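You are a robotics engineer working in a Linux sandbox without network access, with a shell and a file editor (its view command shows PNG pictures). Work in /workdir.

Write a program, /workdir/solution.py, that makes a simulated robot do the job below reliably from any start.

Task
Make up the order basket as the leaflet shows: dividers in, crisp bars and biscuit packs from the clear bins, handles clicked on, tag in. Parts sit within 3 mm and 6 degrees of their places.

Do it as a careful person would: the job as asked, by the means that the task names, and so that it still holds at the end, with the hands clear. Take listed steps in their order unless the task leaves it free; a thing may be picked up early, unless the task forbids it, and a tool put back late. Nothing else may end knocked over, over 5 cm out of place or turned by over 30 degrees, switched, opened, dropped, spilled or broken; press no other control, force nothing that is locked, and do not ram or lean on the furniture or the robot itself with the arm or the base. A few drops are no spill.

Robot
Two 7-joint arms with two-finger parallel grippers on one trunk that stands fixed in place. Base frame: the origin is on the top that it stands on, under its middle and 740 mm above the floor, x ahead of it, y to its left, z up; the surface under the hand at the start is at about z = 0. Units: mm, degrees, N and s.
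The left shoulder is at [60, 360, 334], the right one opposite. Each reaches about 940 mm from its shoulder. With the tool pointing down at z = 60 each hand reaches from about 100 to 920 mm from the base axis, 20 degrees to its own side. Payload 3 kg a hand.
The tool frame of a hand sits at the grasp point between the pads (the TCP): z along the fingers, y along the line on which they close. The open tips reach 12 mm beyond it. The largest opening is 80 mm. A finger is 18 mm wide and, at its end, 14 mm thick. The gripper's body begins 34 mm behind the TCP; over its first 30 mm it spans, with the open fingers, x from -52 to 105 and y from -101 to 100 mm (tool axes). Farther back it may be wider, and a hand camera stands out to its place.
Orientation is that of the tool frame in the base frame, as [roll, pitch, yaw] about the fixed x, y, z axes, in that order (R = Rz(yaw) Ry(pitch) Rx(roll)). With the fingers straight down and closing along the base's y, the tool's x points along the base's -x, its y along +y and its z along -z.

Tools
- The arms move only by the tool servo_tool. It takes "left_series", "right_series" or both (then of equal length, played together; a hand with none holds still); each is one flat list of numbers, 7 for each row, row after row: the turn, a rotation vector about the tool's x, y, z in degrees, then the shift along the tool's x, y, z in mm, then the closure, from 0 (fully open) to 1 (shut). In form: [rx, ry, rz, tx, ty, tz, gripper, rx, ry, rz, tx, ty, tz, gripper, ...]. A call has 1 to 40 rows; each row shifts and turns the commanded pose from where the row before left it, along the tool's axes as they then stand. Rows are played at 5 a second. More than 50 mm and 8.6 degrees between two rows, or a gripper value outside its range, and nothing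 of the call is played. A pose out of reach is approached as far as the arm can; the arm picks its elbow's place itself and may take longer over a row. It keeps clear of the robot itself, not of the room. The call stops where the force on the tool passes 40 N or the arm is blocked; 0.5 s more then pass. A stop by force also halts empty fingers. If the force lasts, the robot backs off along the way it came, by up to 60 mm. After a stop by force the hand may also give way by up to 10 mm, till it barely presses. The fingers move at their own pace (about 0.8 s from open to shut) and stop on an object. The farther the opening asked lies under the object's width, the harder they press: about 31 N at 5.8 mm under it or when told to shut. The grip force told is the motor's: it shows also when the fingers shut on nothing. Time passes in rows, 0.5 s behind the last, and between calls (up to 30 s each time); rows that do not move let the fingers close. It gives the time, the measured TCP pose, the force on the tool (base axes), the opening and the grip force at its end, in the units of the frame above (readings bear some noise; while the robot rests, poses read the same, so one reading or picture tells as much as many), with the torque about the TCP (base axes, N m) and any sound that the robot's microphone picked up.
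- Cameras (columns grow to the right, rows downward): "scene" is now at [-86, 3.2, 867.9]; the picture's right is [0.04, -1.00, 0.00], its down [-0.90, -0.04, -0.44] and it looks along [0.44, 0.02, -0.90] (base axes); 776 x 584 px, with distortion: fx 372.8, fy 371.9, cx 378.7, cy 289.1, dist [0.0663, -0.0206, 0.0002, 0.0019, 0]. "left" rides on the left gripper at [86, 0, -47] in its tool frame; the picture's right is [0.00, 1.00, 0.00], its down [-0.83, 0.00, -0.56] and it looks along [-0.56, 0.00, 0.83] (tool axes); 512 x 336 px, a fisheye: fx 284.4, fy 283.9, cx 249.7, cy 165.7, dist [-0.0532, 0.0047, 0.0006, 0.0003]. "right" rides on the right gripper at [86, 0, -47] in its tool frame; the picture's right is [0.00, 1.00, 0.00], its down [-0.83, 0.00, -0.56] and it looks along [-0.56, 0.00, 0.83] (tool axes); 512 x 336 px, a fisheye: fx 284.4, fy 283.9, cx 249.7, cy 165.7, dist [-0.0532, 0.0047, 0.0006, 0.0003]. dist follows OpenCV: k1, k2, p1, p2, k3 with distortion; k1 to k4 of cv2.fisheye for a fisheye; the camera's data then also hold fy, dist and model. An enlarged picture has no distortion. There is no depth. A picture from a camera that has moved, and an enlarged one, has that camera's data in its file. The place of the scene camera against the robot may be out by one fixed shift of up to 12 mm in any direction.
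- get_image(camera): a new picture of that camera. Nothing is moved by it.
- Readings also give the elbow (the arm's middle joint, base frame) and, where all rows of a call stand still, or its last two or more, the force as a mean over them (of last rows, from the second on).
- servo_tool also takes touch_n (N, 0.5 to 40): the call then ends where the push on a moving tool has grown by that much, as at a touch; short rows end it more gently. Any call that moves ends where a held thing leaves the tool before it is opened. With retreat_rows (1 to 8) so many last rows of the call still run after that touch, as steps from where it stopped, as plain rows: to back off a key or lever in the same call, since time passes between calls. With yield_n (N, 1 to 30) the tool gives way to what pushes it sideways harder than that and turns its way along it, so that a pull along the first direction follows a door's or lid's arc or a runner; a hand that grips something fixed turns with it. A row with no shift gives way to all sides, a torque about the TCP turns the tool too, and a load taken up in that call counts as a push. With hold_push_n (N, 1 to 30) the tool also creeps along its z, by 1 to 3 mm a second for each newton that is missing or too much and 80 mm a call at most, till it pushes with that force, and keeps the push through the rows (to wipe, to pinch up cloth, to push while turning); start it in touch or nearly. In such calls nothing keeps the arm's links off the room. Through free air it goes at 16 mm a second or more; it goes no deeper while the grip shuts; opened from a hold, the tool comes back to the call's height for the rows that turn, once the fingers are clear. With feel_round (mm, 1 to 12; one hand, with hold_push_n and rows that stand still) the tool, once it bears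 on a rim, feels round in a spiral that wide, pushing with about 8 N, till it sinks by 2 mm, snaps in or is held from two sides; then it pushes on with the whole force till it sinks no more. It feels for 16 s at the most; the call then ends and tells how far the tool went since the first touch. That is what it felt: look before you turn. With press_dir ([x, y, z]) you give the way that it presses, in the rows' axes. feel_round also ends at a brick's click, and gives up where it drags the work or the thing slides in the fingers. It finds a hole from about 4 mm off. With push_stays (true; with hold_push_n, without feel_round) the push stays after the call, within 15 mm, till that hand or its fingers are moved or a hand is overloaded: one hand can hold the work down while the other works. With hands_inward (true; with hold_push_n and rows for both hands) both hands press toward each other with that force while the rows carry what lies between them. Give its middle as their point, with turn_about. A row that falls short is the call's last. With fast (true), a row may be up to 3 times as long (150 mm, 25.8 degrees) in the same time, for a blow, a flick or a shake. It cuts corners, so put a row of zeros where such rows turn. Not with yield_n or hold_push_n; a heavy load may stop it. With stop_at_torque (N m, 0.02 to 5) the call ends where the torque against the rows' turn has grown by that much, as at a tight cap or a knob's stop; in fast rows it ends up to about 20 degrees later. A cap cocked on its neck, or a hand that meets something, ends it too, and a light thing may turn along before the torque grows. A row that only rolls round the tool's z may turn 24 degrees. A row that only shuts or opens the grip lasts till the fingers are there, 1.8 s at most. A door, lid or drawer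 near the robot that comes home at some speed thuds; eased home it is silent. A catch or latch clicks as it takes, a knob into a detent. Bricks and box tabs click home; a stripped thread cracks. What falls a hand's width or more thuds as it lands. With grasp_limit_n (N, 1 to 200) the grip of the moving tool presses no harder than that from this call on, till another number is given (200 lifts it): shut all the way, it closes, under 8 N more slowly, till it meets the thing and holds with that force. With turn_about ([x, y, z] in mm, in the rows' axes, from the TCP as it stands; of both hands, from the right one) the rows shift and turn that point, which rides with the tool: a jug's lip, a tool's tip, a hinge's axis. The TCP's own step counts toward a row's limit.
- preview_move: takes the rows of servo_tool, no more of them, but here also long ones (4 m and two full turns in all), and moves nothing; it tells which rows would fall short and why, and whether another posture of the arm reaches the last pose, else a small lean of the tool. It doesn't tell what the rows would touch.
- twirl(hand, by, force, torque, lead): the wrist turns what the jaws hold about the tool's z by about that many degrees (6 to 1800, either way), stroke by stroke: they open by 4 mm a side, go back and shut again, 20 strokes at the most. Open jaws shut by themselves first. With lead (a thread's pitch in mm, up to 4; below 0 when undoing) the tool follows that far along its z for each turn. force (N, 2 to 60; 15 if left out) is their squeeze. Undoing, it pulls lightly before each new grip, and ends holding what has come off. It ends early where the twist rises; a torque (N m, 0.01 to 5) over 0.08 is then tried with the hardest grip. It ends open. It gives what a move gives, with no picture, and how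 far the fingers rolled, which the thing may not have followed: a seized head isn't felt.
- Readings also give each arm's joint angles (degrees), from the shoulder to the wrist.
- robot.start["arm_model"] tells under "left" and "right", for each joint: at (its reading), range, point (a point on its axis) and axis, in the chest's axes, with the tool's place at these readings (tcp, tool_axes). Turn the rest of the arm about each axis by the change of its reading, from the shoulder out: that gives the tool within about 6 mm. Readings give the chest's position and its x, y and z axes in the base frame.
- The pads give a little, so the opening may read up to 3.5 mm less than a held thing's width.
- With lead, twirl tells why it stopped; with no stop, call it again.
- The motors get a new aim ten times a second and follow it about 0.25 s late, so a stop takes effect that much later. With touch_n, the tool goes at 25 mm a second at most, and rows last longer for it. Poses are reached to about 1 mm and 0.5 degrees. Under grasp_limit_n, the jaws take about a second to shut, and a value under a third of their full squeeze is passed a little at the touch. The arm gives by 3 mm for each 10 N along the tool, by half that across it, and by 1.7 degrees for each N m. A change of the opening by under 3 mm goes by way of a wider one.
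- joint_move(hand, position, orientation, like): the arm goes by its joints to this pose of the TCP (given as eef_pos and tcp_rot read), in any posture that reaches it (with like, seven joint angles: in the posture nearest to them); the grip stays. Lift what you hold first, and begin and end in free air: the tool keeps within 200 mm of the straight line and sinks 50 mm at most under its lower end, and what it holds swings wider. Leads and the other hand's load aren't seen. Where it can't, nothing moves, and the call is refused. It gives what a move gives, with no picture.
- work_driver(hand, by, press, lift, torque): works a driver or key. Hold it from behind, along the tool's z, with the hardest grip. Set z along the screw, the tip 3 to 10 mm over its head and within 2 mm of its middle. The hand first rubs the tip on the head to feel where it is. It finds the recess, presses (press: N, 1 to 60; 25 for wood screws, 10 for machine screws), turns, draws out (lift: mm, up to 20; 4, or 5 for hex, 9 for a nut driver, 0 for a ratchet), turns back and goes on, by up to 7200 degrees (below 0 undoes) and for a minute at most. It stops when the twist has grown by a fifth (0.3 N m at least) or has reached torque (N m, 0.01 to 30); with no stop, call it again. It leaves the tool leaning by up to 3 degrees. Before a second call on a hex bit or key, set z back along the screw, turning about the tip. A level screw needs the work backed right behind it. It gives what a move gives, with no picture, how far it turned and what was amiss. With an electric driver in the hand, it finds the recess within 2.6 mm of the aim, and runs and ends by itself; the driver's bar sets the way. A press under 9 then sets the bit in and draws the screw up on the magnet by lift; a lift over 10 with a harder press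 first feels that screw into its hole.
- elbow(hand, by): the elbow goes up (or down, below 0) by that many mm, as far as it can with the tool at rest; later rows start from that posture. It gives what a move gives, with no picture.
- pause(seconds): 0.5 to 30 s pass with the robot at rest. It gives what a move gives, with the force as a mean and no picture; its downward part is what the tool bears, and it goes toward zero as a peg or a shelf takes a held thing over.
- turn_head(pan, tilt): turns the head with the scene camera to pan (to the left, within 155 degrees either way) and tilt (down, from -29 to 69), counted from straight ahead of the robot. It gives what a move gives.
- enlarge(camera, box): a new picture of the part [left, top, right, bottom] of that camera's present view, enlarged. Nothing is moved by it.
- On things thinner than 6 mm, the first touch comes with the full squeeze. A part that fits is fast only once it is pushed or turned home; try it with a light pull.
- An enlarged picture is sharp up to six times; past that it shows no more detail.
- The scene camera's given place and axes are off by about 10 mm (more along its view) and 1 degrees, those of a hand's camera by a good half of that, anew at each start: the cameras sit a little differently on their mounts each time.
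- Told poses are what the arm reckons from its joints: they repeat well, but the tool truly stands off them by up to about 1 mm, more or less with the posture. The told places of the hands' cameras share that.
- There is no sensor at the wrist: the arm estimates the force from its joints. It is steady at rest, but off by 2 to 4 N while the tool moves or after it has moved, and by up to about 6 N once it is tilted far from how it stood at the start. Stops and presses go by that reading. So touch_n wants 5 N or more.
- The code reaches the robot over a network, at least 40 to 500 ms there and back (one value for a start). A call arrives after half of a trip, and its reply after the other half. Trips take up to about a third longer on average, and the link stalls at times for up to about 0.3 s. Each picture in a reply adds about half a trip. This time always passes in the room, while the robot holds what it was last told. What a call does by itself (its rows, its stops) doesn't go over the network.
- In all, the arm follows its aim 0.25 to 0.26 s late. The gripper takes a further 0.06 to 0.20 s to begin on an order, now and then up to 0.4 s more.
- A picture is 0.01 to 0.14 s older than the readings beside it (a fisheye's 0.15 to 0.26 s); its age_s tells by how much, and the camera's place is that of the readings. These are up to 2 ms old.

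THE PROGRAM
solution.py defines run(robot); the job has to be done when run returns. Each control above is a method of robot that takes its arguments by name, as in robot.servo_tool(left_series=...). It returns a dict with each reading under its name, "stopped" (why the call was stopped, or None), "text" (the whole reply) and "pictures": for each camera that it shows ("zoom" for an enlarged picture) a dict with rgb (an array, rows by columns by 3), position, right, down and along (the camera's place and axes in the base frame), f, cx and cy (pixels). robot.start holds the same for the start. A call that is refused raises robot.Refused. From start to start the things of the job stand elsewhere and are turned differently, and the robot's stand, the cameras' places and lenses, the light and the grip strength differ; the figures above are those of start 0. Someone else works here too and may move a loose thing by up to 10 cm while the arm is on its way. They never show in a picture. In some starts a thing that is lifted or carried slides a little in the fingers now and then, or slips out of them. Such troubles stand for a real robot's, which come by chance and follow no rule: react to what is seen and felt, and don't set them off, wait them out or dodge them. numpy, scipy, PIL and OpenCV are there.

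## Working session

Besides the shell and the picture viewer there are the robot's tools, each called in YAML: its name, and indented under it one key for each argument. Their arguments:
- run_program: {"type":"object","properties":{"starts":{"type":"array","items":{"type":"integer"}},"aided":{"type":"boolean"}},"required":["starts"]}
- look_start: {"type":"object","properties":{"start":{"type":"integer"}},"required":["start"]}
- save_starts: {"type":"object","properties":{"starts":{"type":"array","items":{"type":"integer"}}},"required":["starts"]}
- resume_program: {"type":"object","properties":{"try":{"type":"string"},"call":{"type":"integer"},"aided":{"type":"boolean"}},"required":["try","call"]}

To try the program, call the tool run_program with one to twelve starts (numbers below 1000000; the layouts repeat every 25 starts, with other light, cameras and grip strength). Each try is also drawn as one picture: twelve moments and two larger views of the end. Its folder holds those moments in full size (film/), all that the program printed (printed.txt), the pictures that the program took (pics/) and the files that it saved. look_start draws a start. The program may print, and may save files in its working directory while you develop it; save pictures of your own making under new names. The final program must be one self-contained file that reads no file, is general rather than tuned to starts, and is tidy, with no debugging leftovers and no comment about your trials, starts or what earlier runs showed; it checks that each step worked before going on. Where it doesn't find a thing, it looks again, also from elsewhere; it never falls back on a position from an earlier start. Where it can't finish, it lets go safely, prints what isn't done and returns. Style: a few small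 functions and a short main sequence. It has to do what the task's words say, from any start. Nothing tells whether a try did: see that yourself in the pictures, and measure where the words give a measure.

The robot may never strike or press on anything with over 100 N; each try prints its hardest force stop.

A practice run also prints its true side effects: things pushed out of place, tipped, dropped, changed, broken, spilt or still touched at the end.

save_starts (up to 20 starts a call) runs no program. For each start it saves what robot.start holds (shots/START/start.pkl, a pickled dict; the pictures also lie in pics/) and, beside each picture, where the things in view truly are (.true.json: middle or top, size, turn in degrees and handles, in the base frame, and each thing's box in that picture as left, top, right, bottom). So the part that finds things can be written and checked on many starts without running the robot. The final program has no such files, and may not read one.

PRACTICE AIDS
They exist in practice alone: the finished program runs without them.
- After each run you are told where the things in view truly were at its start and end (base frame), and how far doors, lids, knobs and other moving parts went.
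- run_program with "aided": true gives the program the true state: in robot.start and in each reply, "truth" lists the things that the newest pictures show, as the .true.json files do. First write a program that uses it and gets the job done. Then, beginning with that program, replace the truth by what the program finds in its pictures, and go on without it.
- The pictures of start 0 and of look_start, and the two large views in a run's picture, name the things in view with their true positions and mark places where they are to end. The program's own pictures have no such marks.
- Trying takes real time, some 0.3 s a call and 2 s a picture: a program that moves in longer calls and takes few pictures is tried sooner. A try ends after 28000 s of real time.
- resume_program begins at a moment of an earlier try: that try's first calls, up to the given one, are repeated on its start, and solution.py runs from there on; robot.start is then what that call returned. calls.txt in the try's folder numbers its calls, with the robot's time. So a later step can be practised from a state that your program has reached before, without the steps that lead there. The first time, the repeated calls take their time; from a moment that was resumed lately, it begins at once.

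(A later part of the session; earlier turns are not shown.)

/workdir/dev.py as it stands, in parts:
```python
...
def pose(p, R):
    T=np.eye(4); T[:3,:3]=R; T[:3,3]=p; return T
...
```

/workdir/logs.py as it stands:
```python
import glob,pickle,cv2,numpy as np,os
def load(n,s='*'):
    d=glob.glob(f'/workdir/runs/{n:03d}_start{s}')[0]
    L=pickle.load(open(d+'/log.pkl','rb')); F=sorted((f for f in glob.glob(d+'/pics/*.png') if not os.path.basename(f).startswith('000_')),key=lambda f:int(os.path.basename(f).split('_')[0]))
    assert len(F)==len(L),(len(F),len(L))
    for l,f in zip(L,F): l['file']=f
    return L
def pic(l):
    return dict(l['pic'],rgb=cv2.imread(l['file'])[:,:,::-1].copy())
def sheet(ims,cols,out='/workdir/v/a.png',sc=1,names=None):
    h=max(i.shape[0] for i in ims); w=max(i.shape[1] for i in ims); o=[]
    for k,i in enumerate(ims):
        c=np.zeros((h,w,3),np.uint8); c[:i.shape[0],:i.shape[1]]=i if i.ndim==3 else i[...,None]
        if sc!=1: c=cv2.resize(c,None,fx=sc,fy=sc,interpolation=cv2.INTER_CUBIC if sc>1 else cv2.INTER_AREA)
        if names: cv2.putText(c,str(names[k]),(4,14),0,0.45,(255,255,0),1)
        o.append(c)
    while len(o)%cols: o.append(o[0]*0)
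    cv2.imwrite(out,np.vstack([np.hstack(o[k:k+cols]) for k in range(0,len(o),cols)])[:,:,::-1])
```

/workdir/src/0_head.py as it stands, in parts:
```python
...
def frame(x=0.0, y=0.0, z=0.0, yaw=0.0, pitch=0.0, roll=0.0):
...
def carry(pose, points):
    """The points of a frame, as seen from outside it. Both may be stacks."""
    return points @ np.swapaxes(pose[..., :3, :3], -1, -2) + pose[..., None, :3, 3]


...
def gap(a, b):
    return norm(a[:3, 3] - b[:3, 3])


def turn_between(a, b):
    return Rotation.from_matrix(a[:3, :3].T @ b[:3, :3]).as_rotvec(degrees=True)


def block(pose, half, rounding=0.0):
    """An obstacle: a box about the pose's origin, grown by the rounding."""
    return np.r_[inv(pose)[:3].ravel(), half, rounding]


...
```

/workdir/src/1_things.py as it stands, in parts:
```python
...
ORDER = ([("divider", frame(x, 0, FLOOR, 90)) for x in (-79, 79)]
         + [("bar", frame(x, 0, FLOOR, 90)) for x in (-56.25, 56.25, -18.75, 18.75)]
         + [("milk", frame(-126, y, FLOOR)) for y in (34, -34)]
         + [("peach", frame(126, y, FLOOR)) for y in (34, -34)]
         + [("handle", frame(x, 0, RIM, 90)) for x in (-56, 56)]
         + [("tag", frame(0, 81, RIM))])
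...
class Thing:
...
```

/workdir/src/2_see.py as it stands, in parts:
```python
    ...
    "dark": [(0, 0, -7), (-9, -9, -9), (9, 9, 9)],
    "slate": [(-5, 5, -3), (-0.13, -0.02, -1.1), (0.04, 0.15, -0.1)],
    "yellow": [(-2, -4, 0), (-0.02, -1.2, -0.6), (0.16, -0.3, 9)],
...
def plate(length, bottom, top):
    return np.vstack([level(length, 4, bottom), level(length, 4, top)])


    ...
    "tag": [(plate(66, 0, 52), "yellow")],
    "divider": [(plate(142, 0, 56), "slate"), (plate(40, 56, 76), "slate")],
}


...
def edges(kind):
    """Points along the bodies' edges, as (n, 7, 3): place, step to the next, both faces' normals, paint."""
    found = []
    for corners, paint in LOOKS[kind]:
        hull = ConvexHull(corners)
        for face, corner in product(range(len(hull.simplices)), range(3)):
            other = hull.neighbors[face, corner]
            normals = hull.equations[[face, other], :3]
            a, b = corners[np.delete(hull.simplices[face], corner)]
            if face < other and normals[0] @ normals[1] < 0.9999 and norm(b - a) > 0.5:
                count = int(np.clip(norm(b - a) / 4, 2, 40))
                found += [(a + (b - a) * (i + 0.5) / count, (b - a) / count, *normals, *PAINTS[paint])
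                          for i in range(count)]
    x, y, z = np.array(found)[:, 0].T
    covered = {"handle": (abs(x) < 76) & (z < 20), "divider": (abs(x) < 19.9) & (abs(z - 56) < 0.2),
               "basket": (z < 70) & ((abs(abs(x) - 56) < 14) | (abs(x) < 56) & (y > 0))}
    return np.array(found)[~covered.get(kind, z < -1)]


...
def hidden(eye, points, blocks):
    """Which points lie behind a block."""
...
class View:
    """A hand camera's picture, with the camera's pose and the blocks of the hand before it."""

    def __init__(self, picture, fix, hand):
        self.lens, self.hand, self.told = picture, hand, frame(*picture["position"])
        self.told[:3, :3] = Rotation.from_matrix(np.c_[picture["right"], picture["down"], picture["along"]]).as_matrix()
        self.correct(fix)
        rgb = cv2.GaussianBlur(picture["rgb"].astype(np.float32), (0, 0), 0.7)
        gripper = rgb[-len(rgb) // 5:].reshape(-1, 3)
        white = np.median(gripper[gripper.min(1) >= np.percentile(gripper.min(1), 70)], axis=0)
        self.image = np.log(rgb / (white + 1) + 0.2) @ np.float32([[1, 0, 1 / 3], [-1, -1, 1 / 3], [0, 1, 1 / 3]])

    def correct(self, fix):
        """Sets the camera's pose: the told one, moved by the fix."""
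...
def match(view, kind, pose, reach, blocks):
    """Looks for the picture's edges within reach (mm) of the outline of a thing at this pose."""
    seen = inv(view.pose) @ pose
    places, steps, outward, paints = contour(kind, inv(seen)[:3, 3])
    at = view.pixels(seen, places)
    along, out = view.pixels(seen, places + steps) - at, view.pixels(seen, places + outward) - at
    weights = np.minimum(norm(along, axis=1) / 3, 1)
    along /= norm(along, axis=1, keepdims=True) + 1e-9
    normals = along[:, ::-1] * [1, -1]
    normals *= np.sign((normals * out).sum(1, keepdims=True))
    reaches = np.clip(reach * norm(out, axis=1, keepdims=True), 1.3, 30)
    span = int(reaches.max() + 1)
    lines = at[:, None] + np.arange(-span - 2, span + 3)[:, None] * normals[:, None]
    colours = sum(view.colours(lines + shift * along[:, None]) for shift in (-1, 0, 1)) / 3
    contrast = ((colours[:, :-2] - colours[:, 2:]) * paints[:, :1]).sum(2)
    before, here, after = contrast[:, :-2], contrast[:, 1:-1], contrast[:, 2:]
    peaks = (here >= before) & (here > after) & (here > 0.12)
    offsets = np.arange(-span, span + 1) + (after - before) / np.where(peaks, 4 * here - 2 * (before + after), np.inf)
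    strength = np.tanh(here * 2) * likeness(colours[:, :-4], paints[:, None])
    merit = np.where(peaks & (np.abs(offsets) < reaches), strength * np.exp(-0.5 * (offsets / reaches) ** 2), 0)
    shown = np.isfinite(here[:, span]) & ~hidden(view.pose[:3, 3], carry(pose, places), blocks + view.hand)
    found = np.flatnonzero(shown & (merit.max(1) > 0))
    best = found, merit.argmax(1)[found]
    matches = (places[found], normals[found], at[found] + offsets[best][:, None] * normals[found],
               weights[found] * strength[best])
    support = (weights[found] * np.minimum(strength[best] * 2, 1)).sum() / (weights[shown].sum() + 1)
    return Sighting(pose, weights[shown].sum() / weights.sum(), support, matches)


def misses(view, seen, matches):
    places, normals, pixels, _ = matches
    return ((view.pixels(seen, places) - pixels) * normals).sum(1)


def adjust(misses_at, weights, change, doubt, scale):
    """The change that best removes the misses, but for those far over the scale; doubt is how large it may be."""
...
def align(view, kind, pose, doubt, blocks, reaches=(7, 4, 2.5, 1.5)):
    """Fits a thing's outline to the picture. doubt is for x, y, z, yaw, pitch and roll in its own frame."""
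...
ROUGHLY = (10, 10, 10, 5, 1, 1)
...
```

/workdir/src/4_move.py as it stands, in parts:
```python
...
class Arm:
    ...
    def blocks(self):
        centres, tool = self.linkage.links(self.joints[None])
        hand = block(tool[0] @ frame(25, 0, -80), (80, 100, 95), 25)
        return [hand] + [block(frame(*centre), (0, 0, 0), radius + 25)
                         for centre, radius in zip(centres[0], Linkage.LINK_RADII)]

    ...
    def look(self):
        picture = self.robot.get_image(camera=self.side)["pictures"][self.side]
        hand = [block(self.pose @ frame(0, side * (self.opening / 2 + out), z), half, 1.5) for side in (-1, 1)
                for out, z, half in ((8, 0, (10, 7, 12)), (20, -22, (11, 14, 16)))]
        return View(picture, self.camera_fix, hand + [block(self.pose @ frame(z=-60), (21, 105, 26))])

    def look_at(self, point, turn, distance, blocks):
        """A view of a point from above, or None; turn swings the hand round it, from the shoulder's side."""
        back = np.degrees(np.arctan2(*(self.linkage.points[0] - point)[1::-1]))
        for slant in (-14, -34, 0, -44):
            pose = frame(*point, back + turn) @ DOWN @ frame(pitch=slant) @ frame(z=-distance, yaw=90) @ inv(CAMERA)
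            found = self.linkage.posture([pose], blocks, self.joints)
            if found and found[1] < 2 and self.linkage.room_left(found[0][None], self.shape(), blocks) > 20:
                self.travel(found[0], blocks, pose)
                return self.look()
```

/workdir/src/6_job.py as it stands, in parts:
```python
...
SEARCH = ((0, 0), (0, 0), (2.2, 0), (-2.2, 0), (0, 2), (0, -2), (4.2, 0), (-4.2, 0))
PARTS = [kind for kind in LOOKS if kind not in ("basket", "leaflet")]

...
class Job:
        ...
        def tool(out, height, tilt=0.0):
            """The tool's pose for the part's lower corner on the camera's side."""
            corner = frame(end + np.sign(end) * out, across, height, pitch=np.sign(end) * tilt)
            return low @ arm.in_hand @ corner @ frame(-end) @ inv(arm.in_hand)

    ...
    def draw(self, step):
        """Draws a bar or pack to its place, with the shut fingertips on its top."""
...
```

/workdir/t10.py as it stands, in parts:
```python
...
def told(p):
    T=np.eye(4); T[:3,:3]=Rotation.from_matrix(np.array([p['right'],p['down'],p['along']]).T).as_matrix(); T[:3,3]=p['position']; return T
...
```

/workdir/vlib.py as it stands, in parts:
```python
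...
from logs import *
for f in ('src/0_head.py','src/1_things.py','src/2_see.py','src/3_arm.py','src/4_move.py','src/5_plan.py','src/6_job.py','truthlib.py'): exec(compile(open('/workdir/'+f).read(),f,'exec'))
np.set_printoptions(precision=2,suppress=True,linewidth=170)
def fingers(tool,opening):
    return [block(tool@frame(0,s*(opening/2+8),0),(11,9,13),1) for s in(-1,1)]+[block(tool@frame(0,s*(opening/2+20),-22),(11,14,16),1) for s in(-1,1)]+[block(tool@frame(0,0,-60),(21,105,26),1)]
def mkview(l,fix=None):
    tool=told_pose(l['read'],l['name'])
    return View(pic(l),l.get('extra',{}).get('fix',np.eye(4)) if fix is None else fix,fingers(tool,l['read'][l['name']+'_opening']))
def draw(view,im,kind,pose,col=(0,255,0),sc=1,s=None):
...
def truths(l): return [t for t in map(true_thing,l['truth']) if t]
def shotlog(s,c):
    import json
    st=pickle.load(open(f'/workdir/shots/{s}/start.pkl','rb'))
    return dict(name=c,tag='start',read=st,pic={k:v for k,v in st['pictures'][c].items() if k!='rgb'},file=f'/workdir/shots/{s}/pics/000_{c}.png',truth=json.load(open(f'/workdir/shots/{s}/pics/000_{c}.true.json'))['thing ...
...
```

```bash
cd /workdir && python3 - <<'E'
import json,glob
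seen={}
for f in glob.glob('shots/*/pics/*.true.json'):
    for t in json.load(open(f))['things']:
        seen.setdefault(t['name'],[]).append(t)
for k,v in seen.items(): print(k,len(v),{a:b for a,b in v[0].items() if a in('size','foot_top_z','centre')})
E
cat > t12.py <<'E'
from vlib import *
run=int(sys.argv[1])
for s in sys.argv[2:]:
  L=[l for l in load(run,s) if l['name']!='scene']
  for side in('right','left'):
    Ls=[l for l in L if l['name']==side]
    if not Ls: continue
    fix0=Ls[-1]['extra']['fix']; data=[]; groups={}
    for l in Ls:
        B=[t for t in truths(l) if t.kind=='basket']
        if not B: continue
        v=mkview(l,fix0); ex=l['extra']
        cov=[b for k,p in ex['placed'].items() for b in Thing(ORDER[k][0],p).blocks()]
        if ex['held']: cov+=Thing(ex['held'][0],ex['aim']@ex['held'][1]).blocks()
        a=align(v,'basket',B[0].pose,ROUGHLY,cov,(9,6,4,2.5,1.5))
        if a.support>.62 and a.shown>.45:
            key=tuple(np.round(B[0].pose[:2].ravel(),3)); g=groups.setdefault(key,len(groups))
            data.append((v,a.matches,B[0].pose,g,l,a))
    if len(data)<3: continue
    def ms(c): return np.concatenate([misses(v,inv(v.told@frame(*c[:6]))@B@frame(*c[6+3*g:8+3*g],0,c[8+3*g]),m) for v,m,B,g,_,_ in data])
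    c=np.zeros(6+3*len(groups)); w=np.concatenate([d[1][3] for d in data])
    for sc in(30,3,.7): c=adjust(ms,w,c,[8,8,8,1,1,1]+[3,3,2]*len(groups),sc)
    fix=frame(*c[:6]); d=inv(fix)@fix0
    print(s,side,len(data),'all',c[:6],'run-all',d[:3,3],turn_between(fix,fix0),'med',np.median(abs(ms(c))).round(2),'basket offs',c[6:].reshape(-1,3).mean(0))
    for v,m,B,g,l,a in data:
        Bp=B@frame(*c[6+3*g:8+3*g],0,c[8+3*g])
        k=np.zeros(6)
        for sc in (3,.7): k=adjust(lambda k:misses(v,inv(v.told@frame(*k))@Bp,m),m[3],k+0 if sc<1 else c[:6],[80,80,80,10,10,10],sc)
        if os.environ.get('V'): print('    ',l['n'],l['tag'][:22].ljust(22),'d %.0f'%gap(v.pose,B),'%.2f/%.2f'%(a.shown,a.support),k-c[:6])
E
V=1 python3 t12.py 16 3 9; python3 t12.py 16 2 7
```

```text
small order basket 120 {'centre': [322.0, -380.0, 39.0], 'size': [372.0, 177.0, 78.0], 'foot_top_z': [0.0, 78.0]}
basket divider 240 {'centre': [454.0, -241.0, 46.0], 'size': [142.0, 4.0, 76.0], 'foot_top_z': [8.0, 84.0]}
pick-up tag 120 {'centre': [458.0, -376.0, 34.0], 'size': [66.0, 4.0, 52.0], 'foot_top_z': [8.0, 60.0]}
crisp bar 480 {'centre': [322.0, 47.0, 18.0], 'size': [30.0, 125.0, 28.0], 'foot_top_z': [4.0, 32.0]}
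milk biscuit pack 237 {'centre': [146.0, -750.0, 15.0], 'size': [47.0, 73.0, 30.0], 'foot_top_z': [0.0, 30.0]}
peach biscuit pack 219 {'centre': [344.0, -768.0, 19.0], 'size': [47.0, 73.0, 30.0], 'foot_top_z': [4.0, 34.0]}
clip-on handle 240 {'centre': [494.0, -39.0, 53.0], 'size': [10.0, 172.0, 90.0], 'foot_top_z': [8.0, 98.0]}
left handle holder 78 {'centre': [494.0, -39.0, 10.0], 'size': [200.0, 44.0, 20.0], 'foot_top_z': [0.0, 20.0]}
low crisp bar bin 15 {'centre': [317.0, -38.0, 18.0], 'size': [255.0, 160.0, 36.0], 'foot_top_z': [0.0, 36.0]}
leaflet 93 {'centre': [649.0, -389.0, 133.0], 'size': [420.0, 193.0, 265.0], 'foot_top_z': [0.0, 265.0]}
low biscuit pack bin 18 {'centre': [315.0, -517.0, 18.0], 'size': [190.0, 185.0, 36.0], 'foot_top_z': [0.0, 36.0]}
right handle holder 21 {'centre': [463.0, -548.0, 10.0], 'size': [200.0, 44.0, 20.0], 'foot_top_z': [0.0, 20.0]}
divider holder 27 {'centre': [503.0, -192.0, 10.0], 'size': [420.0, 44.0, 20.0], 'foot_top_z': [0.0, 20.0]}
name board 6 {'centre': [475.0, 185.0, 44.0], 'size': [256.0, 4.0, 72.0], 'foot_top_z': [8.0, 80.0]}
grooved post 6 {'centre': [210.0, 665.0, 100.0], 'size': [20.0, 20.0, 184.0], 'foot_top_z': [8.0, 192.0]}
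3 right 16 all [-0.85  2.92  9.61  0.03  0.23 -0.43] run-all [2.46 3.43 0.52] [ 0.45 -0.32 -0.21] med 0.46 basket offs [-0.13  0.9  -0.33]
     19 sweep<get_ready<run    d 638 0.62/0.86 [ 8.5  -7.52  6.33 -0.48 -1.09 -0.55]
     21 sweep<get_ready<run    d 549 1.00/0.88 [ 3.33  5.51  4.06  0.23 -0.13  0.75]
     25 sweep<get_ready<run    d 563 0.90/0.88 [ 5.61  1.67  0.92 -0.01 -0.4   0.41]
     31 look_at<view_of<measur d 423 1.00/0.80 [ 3.16  3.68  1.69 -0.28 -0.55  0.56]
     34 look_at<view_of<measur d 415 1.00/0.87 [ 1.35 -1.16  0.33 -0.07 -0.24 -0.17]
     37 look_at<view_of<measur d 420 1.00/0.81 [ 2.27  4.05  1.07 -0.16 -0.22  0.62]
     40 look_at<view_of<measur d 417 1.00/0.85 [-1.38  1.88  0.9  -0.12  0.33  0.25]
     54 line_up<put<complete   d 335 0.99/0.83 [ 2.12  1.39  0.98  0.01 -0.32  0.3 ]
     56 line_up<put<complete   d 239 0.51/0.77 [ 2.04 -0.37  1.4  -0.14 -0.31  0.23]
     64 settle<complete<run    d 335 1.00/0.83 [ 1.08  1.02  0.23  0.05 -0.19  0.06]
     70 look_before_pick<pick< d 361 0.63/0.91 [-0.41 -0.47  0.56 -0.05  0.01 -0.02]
     80 line_up<put<complete   d 334 0.98/0.84 [-0.27 -0.14  0.46  0.12 -0.05  0.04]
     82 line_up<put<complete   d 237 0.59/0.88 [-1.81 -0.02  1.15  0.15  0.15  0.28]
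     90 settle<complete<run    d 334 1.00/0.84 [-0.11 -0.4  -0.23  0.01 -0.01 -0.11]
     116 line_up<put<complete   d 293 0.67/0.83 [ 1.98  0.38  0.9  -0.05 -0.3   0.34]
     124 settle<complete<run    d 292 0.81/0.83 [ 1.52  1.12  0.12 -0.09 -0.22  0.25]
9 right 10 all [ -0.28   0.97 -13.92   0.23   0.86  -0.16] run-all [0.95 2.7  0.54] [ 0.4  -0.14 -0.16] med 0.41 basket offs [-0.92  0.65  0.01]
     18 sweep<get_ready<run    d 576 0.99/0.93 [ 0.88 13.21  5.27  0.07 -0.17  1.55]
     20 sweep<get_ready<run    d 554 1.00/0.90 [1.41 4.05 0.91 0.16 0.07 0.46]
     24 sweep<get_ready<run    d 669 0.83/0.89 [ 4.02 -1.27 -0.65 -0.08 -0.42 -0.18]
     30 look_at<view_of<measur d 435 0.94/0.83 [ 2.12  5.63  1.5  -0.1  -0.34  0.84]
     33 look_at<view_of<measur d 436 0.98/0.82 [ 3.96 -0.85  0.68 -0.14 -0.54 -0.06]
     36 look_at<view_of<measur d 456 0.90/0.82 [-1.11 -0.    1.99  0.02  0.22  0.03]
     39 look_at<view_of<measur d 439 0.93/0.89 [-1.54  0.59  0.38  0.15  0.25  0.07]
     185 line_up<put<complete   d 300 0.93/0.86 [-0.49  0.87  0.2   0.02  0.1   0.17]
     187 line_up<put<complete   d 200 0.68/0.91 [-0.21 -0.15 -0.27  0.09  0.07 -0.07]
     193 settle<complete<run    d 300 1.00/0.88 [-0.9   0.58  0.2   0.04  0.12  0.12]
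9 left 29 all [  1.5    2.75 -12.29   0.23  -0.25  -0.15] run-all [-0.1  -2.84  0.64] [-0.42  0.05  0.09] med 0.45 basket offs [-0.2  -1.51  0.09]
     6 sweep<get_ready<run    d 587 0.83/0.87 [  7.85 -10.79   9.88   0.23  -0.78  -1.48]
     8 sweep<get_ready<run    d 711 0.83/0.90 [-0.96 -5.98 -0.28 -0.06  0.01 -0.65]
     46 look_at<view_of<measur d 459 0.85/0.78 [-0.84 -6.27  2.5   0.03  0.15 -0.86]
     48 look_at<view_of<measur d 434 1.00/0.90 [-0.49 -2.77  0.02 -0.02  0.15 -0.43]
     50 look_at<view_of<measur d 393 0.76/0.83 [ 3.84 -2.17 -0.17 -0.25 -0.54 -0.37]
     52 look_at<view_of<measur d 436 0.96/0.82 [-0.4   4.28  0.29 -0.03  0.15  0.58]
     56 look_before_pick<pick< d 396 0.85/0.88 [ 4.92 -2.84  1.66 -0.61 -0.91 -0.38]
     64 line_up<put<complete   d 342 0.99/0.77 [ 2.58  0.4   0.89 -0.15 -0.39  0.18]
     66 line_up<put<complete   d 245 0.75/0.72 [ 1.42 -0.52  0.81 -0.   -0.13 -0.1 ]
     74 settle<complete<run    d 341 0.98/0.77 [ 3.04 -0.05  0.74 -0.15 -0.42  0.07]
     78 look_before_pick<pick< d 383 0.75/0.90 [-0.28 -0.32  0.16  0.03  0.01 -0.12]
     87 line_up<put<complete   d 352 0.99/0.85 [ 0.8  -0.56 -0.19 -0.07 -0.08 -0.09]
     89 line_up<put<complete   d 257 0.71/0.80 [-0.66  0.46 -0.42  0.04  0.    0.08]
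     97 settle<complete<run    d 352 1.00/0.85 [ 1.63 -1.37  0.27 -0.06 -0.16 -0.27]
     102 look_before_pick<pick< d 404 0.82/0.76 [ 4.48 -4.87 -1.96  0.16 -0.61 -0.76]
     109 line_up<put<complete   d 315 0.87/0.80 [ 2.21  1.79  1.02 -0.08 -0.34  0.46]
     111 line_up<put<complete   d 228 0.52/0.83 [ 1.58 -1.47  1.45 -0.01 -0.34 -0.6 ]
     117 settle<complete<run    d 319 1.00/0.78 [ 2.62  1.51  0.42 -0.04 -0.42  0.44]
     125 settle<complete<run    d 316 0.48/0.93 [-0.65 -1.08  0.32 -0.02  0.17 -0.06]
     133 settle<complete<run    d 317 0.48/0.92 [-0.71 -1.61  0.17  0.02  0.15 -0.15]
     136 look_before_pick<pick< d 440 0.54/0.84 [ -9.1  -14.15  -1.27  -0.36   1.53  -2.74]
     144 line_up<put<complete   d 294 0.68/0.79 [-2.55 -1.97  0.2  -0.06  0.37 -0.6 ]
     146 line_up<put<complete   d 195 0.48/0.83 [-0.49 -0.33 -0.2  -0.02 -0.08 -0.09]
     152 settle<complete<run    d 295 0.82/0.84 [-1.12 -2.32 -0.22 -0.13  0.19 -0.56]
     160 settle<complete<run    d 333 0.69/0.97 [ 0.81  0.58  0.57 -0.05 -0.14  0.1 ]
     169 settle<complete<run    d 319 0.49/0.94 [ 0.47  2.77  0.25 -0.05 -0.1   0.56]
     206 settle<complete<run    d 305 0.57/0.92 [-2.02 -3.32  0.05  0.28  0.39 -0.44]
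     208 settle<complete<run    d 304 0.57/0.90 [-2.03 -2.92  0.27  0.28  0.44 -0.4 ]
     210 settle<complete<run    d 302 0.57/0.91 [-1.66 -2.97 -0.09  0.26  0.32 -0.44]
2 left 21 all [ 2.58  2.32 -9.98 -0.27 -0.37  0.13] run-all [-0.26 -0.96  0.25] [-0.14  0.04 -0.02] med 0.32 basket offs [ 0.55 -1.1  -0.03]
7 right 20 all [ 5.57  3.24  0.25 -0.33 -0.25  0.  ] run-all [1.85 1.72 0.79] [ 0.24 -0.24 -0.52] med 0.44 basket offs [-0.02  0.01  0.03]
7 left 17 all [ 4.41  1.53  4.2   0.11 -0.08  0.06] run-all [-0.47 -0.73  0.61] [-0.09  0.05  0.19] med 0.36 basket offs [-1.94  0.27  0.04]
```

```bash
cd /workdir && cat > t11.py <<'E'
from vlib import *
os.system('rm -f v/a.png')
ims=[];names=[]
for s,ns in ((3,(31,34)),(9,(30,48)),(7,(33,)),(2,(33,48))):
    for l in [l for l in load(16,s) if l['tag'].startswith('look_at')][::3]:
        p=pic(l); ims.append(cv2.resize(p['rgb'][216:,30:480],None,fx=4,fy=4,interpolation=cv2.INTER_CUBIC)); names.append('%d %d'%(s,l['n']))
sheet(ims[1:7:2]+ims[7:8],1,names=names)
E
python3 t11.py
```

```text
(no output)
```

View /workdir/v/a.png

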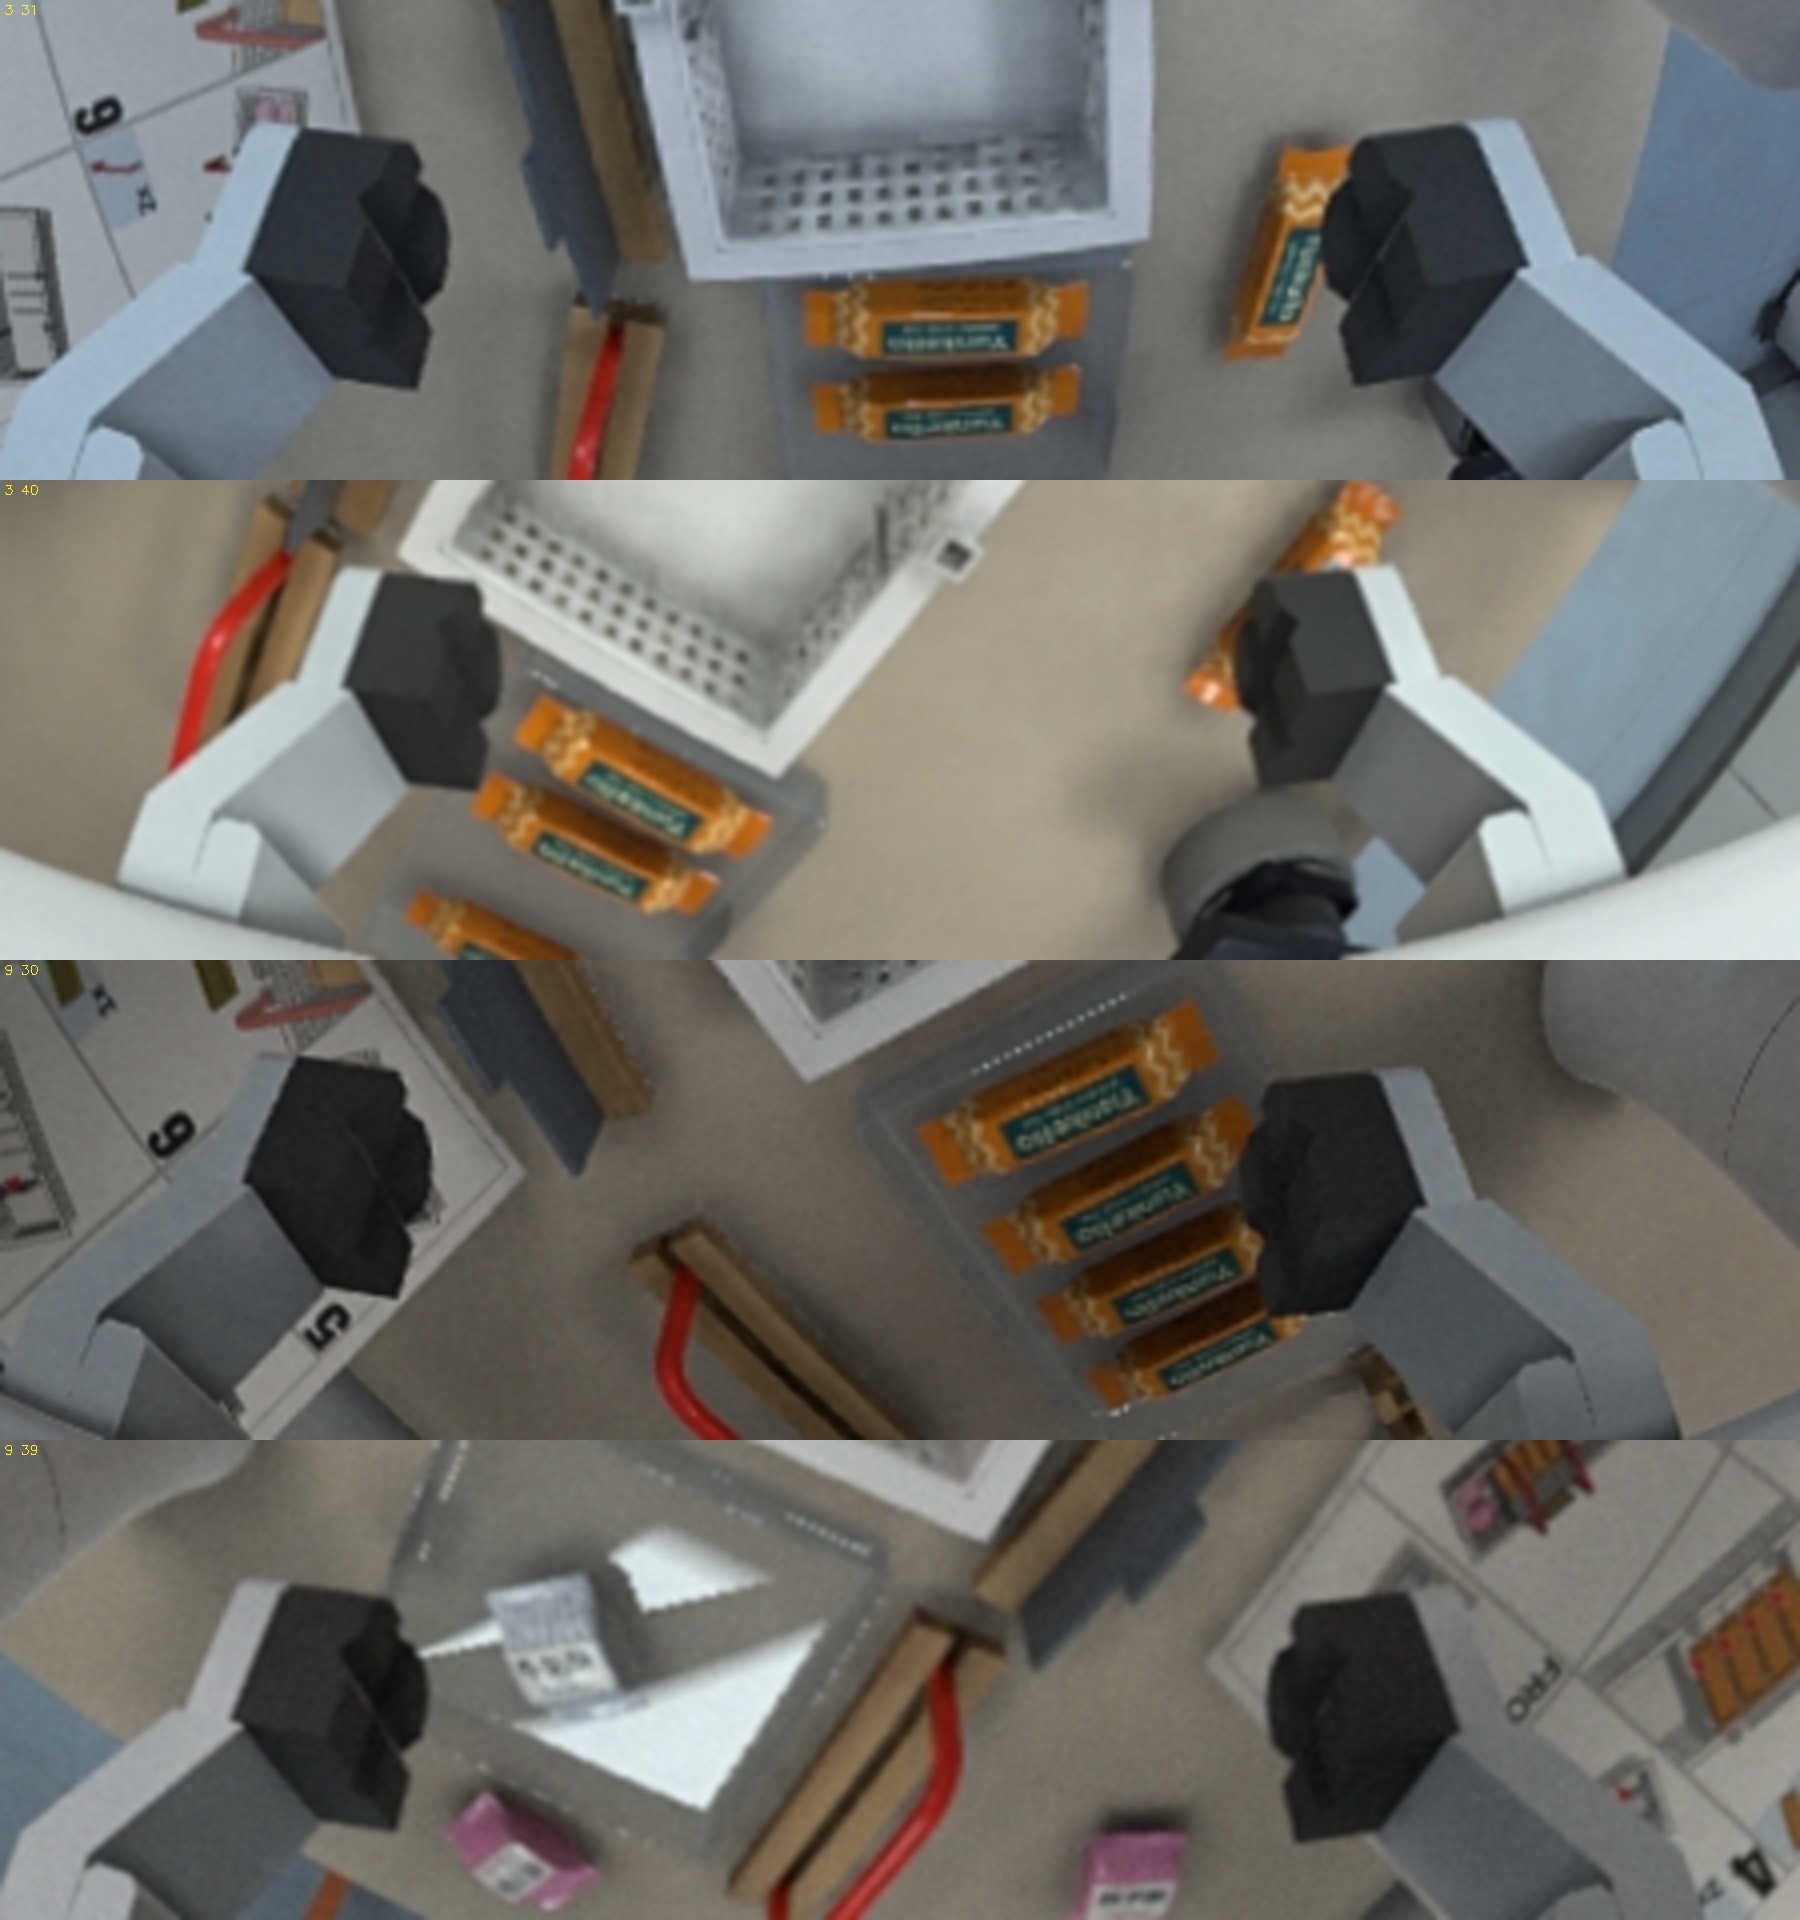

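```bash
cd /workdir && python3 - <<'E'
p='src/2_see.py'; s=open(p).read()
s=s.replace('''    "slate": [''','''    "black": [(0, 0, -4), (-0.1, -0.1, -9), (0.1, 0.1, -0.55)],
    "slate": [''')
s=s.replace('''    "divider": [(plate(142, 0, 56), "slate"), (plate(40, 56, 76), "slate")],
''','''    "divider": [(plate(142, 0, 56), "slate"), (plate(40, 56, 76), "slate")],
    "pads": [(np.array(list(product((-9, 9), (side * 41, side * 50), (-12, 12)))), "black") for side in (-1, 1)],
''')
s=s.replace('''    covered = {"handle"''','''    covered = {"pads": abs(y) < 44, "handle"''')
s=s.replace('''    """A hand camera's picture, with the camera's pose and the blocks of the hand before it."""

    def __init__(self, picture, fix, hand):
        self.lens, self.hand, self.told = picture, hand, frame(*picture["position"])
''','''    """A hand camera's picture, with the poses of the camera and the tool."""

    def __init__(self, picture, fix, tool, opening):
        self.lens, self.tool, self.told = picture, tool, frame(*picture["position"])
        self.hand = [block(tool @ frame(z=-60), (21, 105, 26))] + [
            block(tool @ frame(0, side * (opening / 2 + out), z), half, 1.5)
            for side in (-1, 1) for out, z, half in ((8, 0, (10, 7, 12)), (20, -22, (11, 14, 16)))]
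''')
s=s.replace('''    shown = np.isfinite(here[:, span]) & ~hidden(view.pose[:3, 3], carry(pose, places), blocks + view.hand)
''','''    shown = np.isfinite(here[:, span])
    if kind != "pads":
        shown &= ~hidden(view.pose[:3, 3], carry(pose, places), blocks + view.hand)
''')
open(p,'w').write(s)
p='src/4_move.py'; s=open(p).read()
a=s.index("        hand = [block(self.pose @ frame(0, side *"); b=s.index("    def look_at")
s=s[:a]+"        return View(picture, self.camera_fix, self.pose, self.opening)\n\n"+s[b:]
open(p,'w').write(s)
p='src/6_job.py'; s=open(p).read()
s=s.replace('if kind not in ("basket", "leaflet")]','if kind not in ("basket", "leaflet", "pads")]')
open(p,'w').write(s)
p='vlib.py'; s=open(p).read()
s=s.replace("fingers(tool,l['read'][l['name']+'_opening']))","tool,l['read'][l['name']+'_opening'])")
open(p,'w').write(s)
E
cat > t13.py <<'E'
from vlib import *
os.system('rm -f v/a.png')
D=[];ims=[]
for s in range(40):
    for c in('left','right'):
        if not os.path.exists(f'shots/{s}'): continue
        l=shotlog(s,c); v=mkview(l)
        a=align(v,'pads',v.tool,(8,8,8,.3,.3,.3),[],(12,9,6,4,2.5,1.5))
        e=inv(v.tool)@a.pose
        D.append((v,a)); 
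        if len(ims)<12:
            im=cv2.resize(pic(l)['rgb'],None,fx=2,fy=2); draw(v,im,'pads',a.pose,sc=2,s=a); ims.append(im[440:,100:-100])
        print(s,c,'%.2f/%.2f'%(a.shown,a.support),e[:3,3],end=' | ' if c=='left' else '\n')
sheet(ims,2)
E=np.array([(inv(v.tool)@a.pose)[:3,3] for v,a in D if a.support>.7]); print(len(E),E.mean(0),E.std(0))
# residual by edge
R={}
for v,a in D:
    if a.support>.7:
        r=misses(v,inv(v.pose)@a.pose,a.matches)
        for p,x in zip(a.matches[0],r): R.setdefault(tuple(np.where(np.abs(np.abs(p)-[9,50,12])<.01,[p[0],abs(p[1]),p[2]],0).round(1).tolist()),[]).append(x)
for k,x in R.items(): print(k,len(x),np.median(x).round(2),np.std(x).round(2))
E
python3 t13.py
```

```text
0 left 1.00/0.72 [-5.61 -2.37 16.13] | 0 right 0.92/0.65 [ 1.54 -1.8  -6.42]
1 left 1.00/0.77 [-2.01 -4.18  4.31] | 1 right 1.00/0.72 [-0.24 -3.    5.99]
2 left 1.00/0.68 [-4.95 -2.87 17.97] | 2 right 1.00/0.72 [ 8.12 -3.05  3.57]
3 left 1.00/0.72 [-2.99  5.73 14.06] | 3 right 1.00/0.72 [5.6  0.65 2.09]
4 left 1.00/0.40 [-9.02 -1.74 12.48] | 4 right 1.00/0.72 [ 0.13 -3.32  7.65]
5 left 1.00/0.24 [ 3.29 -2.65  0.62] | 5 right 1.00/0.72 [0.51 4.12 6.7 ]
6 left 1.00/0.72 [-4.45  2.8  16.5 ] | 6 right 1.00/0.72 [1.78 2.92 0.15]
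7 left 1.00/0.72 [ 1.99 -2.47  5.61] | 7 right 1.00/0.72 [ 0.79 -5.72  9.77]
8 left 1.00/0.68 [-0.52 -2.49  7.84] | 8 right 1.00/0.72 [-3.25  1.97  8.33]
9 left 1.00/0.44 [-4.98 -0.63 11.35] | 9 right 0.83/0.22 [-12.18  -1.89  -2.43]
10 left 1.00/0.72 [ 1.22  1.38 12.4 ] | 10 right 1.00/0.72 [-0.85 -1.53  3.82]
11 left 1.00/0.72 [ 0.6  -0.06  4.1 ] | 11 right 1.00/0.47 [-3.06  2.61  5.77]
12 left 1.00/0.72 [-2.53  1.22 10.92] | 12 right 1.00/0.52 [0.89 3.12 8.8 ]
13 left 1.00/0.72 [ 0.47 -0.82  3.18] | 13 right 1.00/0.72 [3.12 0.11 7.57]
14 left 1.00/0.72 [-1.26 -2.37  4.56] | 14 right 1.00/0.72 [ 1.01 -1.3   6.13]
15 left 1.00/0.72 [-7.74  2.22  7.41] | 15 right 1.00/0.72 [ 3.9  -4.07  9.17]
16 left 1.00/0.72 [-6.31 -2.36 11.15] | 16 right 1.00/0.68 [-5.67 -7.28 16.05]
17 left 1.00/0.72 [-0.01  6.09  8.96] | 17 right 1.00/0.72 [2.8  0.74 5.28]
18 left 1.00/0.72 [-2.12 -1.65  7.1 ] | 18 right 1.00/0.76 [ 6.48 -2.85 12.03]
19 left 1.00/0.72 [-2.27 -3.49  9.88] | 19 right 1.00/0.72 [2.92 4.11 0.21]
20 left 1.00/0.72 [-3.38 -2.94  4.82] | 20 right 1.00/0.76 [2.27 1.72 2.31]
21 left 1.00/0.72 [4.32 1.25 6.64] | 21 right 1.00/0.72 [-0.43 -3.86  3.05]
22 left 1.00/0.72 [-0.63 -3.65 16.23] | 22 right 1.00/0.72 [-4.12 -1.41  7.28]
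23 left 1.00/0.52 [ 2.2   6.06 12.85] | 23 right 1.00/0.63 [-3.54  4.12 11.13]
24 left 1.00/0.76 [-6.7  -7.83 12.09] | 24 right 1.00/0.68 [ 4.34 -2.5   3.63]
25 left 1.00/0.76 [-6.82 -1.68 17.37] | 25 right 1.00/0.72 [-6.94  7.37  9.41]
26 left 1.00/0.73 [-9.68 -6.18 17.19] | 26 right 1.00/0.52 [6.44 3.94 1.84]
27 left 1.00/0.72 [ 0.81 -7.49  6.07] | 27 right 1.00/0.72 [-5.85  4.11 11.66]
28 left 1.00/0.72 [ 1.04 -1.51  5.15] | 28 right 1.00/0.72 [2.44 3.08 8.87]
29 left 1.00/0.76 [-1.5  -8.21  7.45] | 29 right 1.00/0.72 [2.81 0.36 9.07]
30 left 1.00/0.72 [ 0.82 -5.04  1.73] | 30 right 1.00/0.72 [7.66 0.3  5.41]
31 left 1.00/0.72 [-1.94  2.85  0.39] | 31 right 1.00/0.72 [-13.37  -0.01  12.5 ]
32 left 1.00/0.72 [-2.34 -1.01  6.92] | 32 right 1.00/0.72 [-3.34 -1.91  5.3 ]
33 left 1.00/0.72 [-2.52  2.32 11.61] | 33 right 1.00/0.78 [-2.76 -4.09 11.02]
34 left 1.00/0.75 [-1.08  0.55  3.53] | 34 right 1.00/0.72 [ 2.77 -2.15  1.73]
35 left 1.00/0.72 [6.27 1.54 0.25] | 35 right 1.00/0.72 [ 3.72 -1.81 11.2 ]
36 left 1.00/0.64 [-5.78 -5.61  0.83] | 36 right 0.92/0.70 [-3.36  0.73 -4.54]
37 left 1.00/0.44 [-8.21 -0.11 11.99] | 37 right 1.00/0.80 [-0.25  7.64  7.23]
38 left 1.00/0.72 [-3.64  1.97 14.36] | 38 right 1.00/0.72 [-1.   -6.15 14.64]
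39 left 1.00/0.28 [-1.22 -0.2   2.97] | 39 right 1.00/0.74 [ 0.64  3.44 -0.24]
62 [-0.69 -0.63  7.69] [4.1  3.57 4.59]
(-9.0, 0.0, -12.0) 124 -0.93 0.45
(0.0, 50.0, -12.0) 496 0.13 0.25
(9.0, 50.0, 0.0) 506 -0.09 0.47
(9.0, 0.0, 12.0) 7 -0.01 1.87
```

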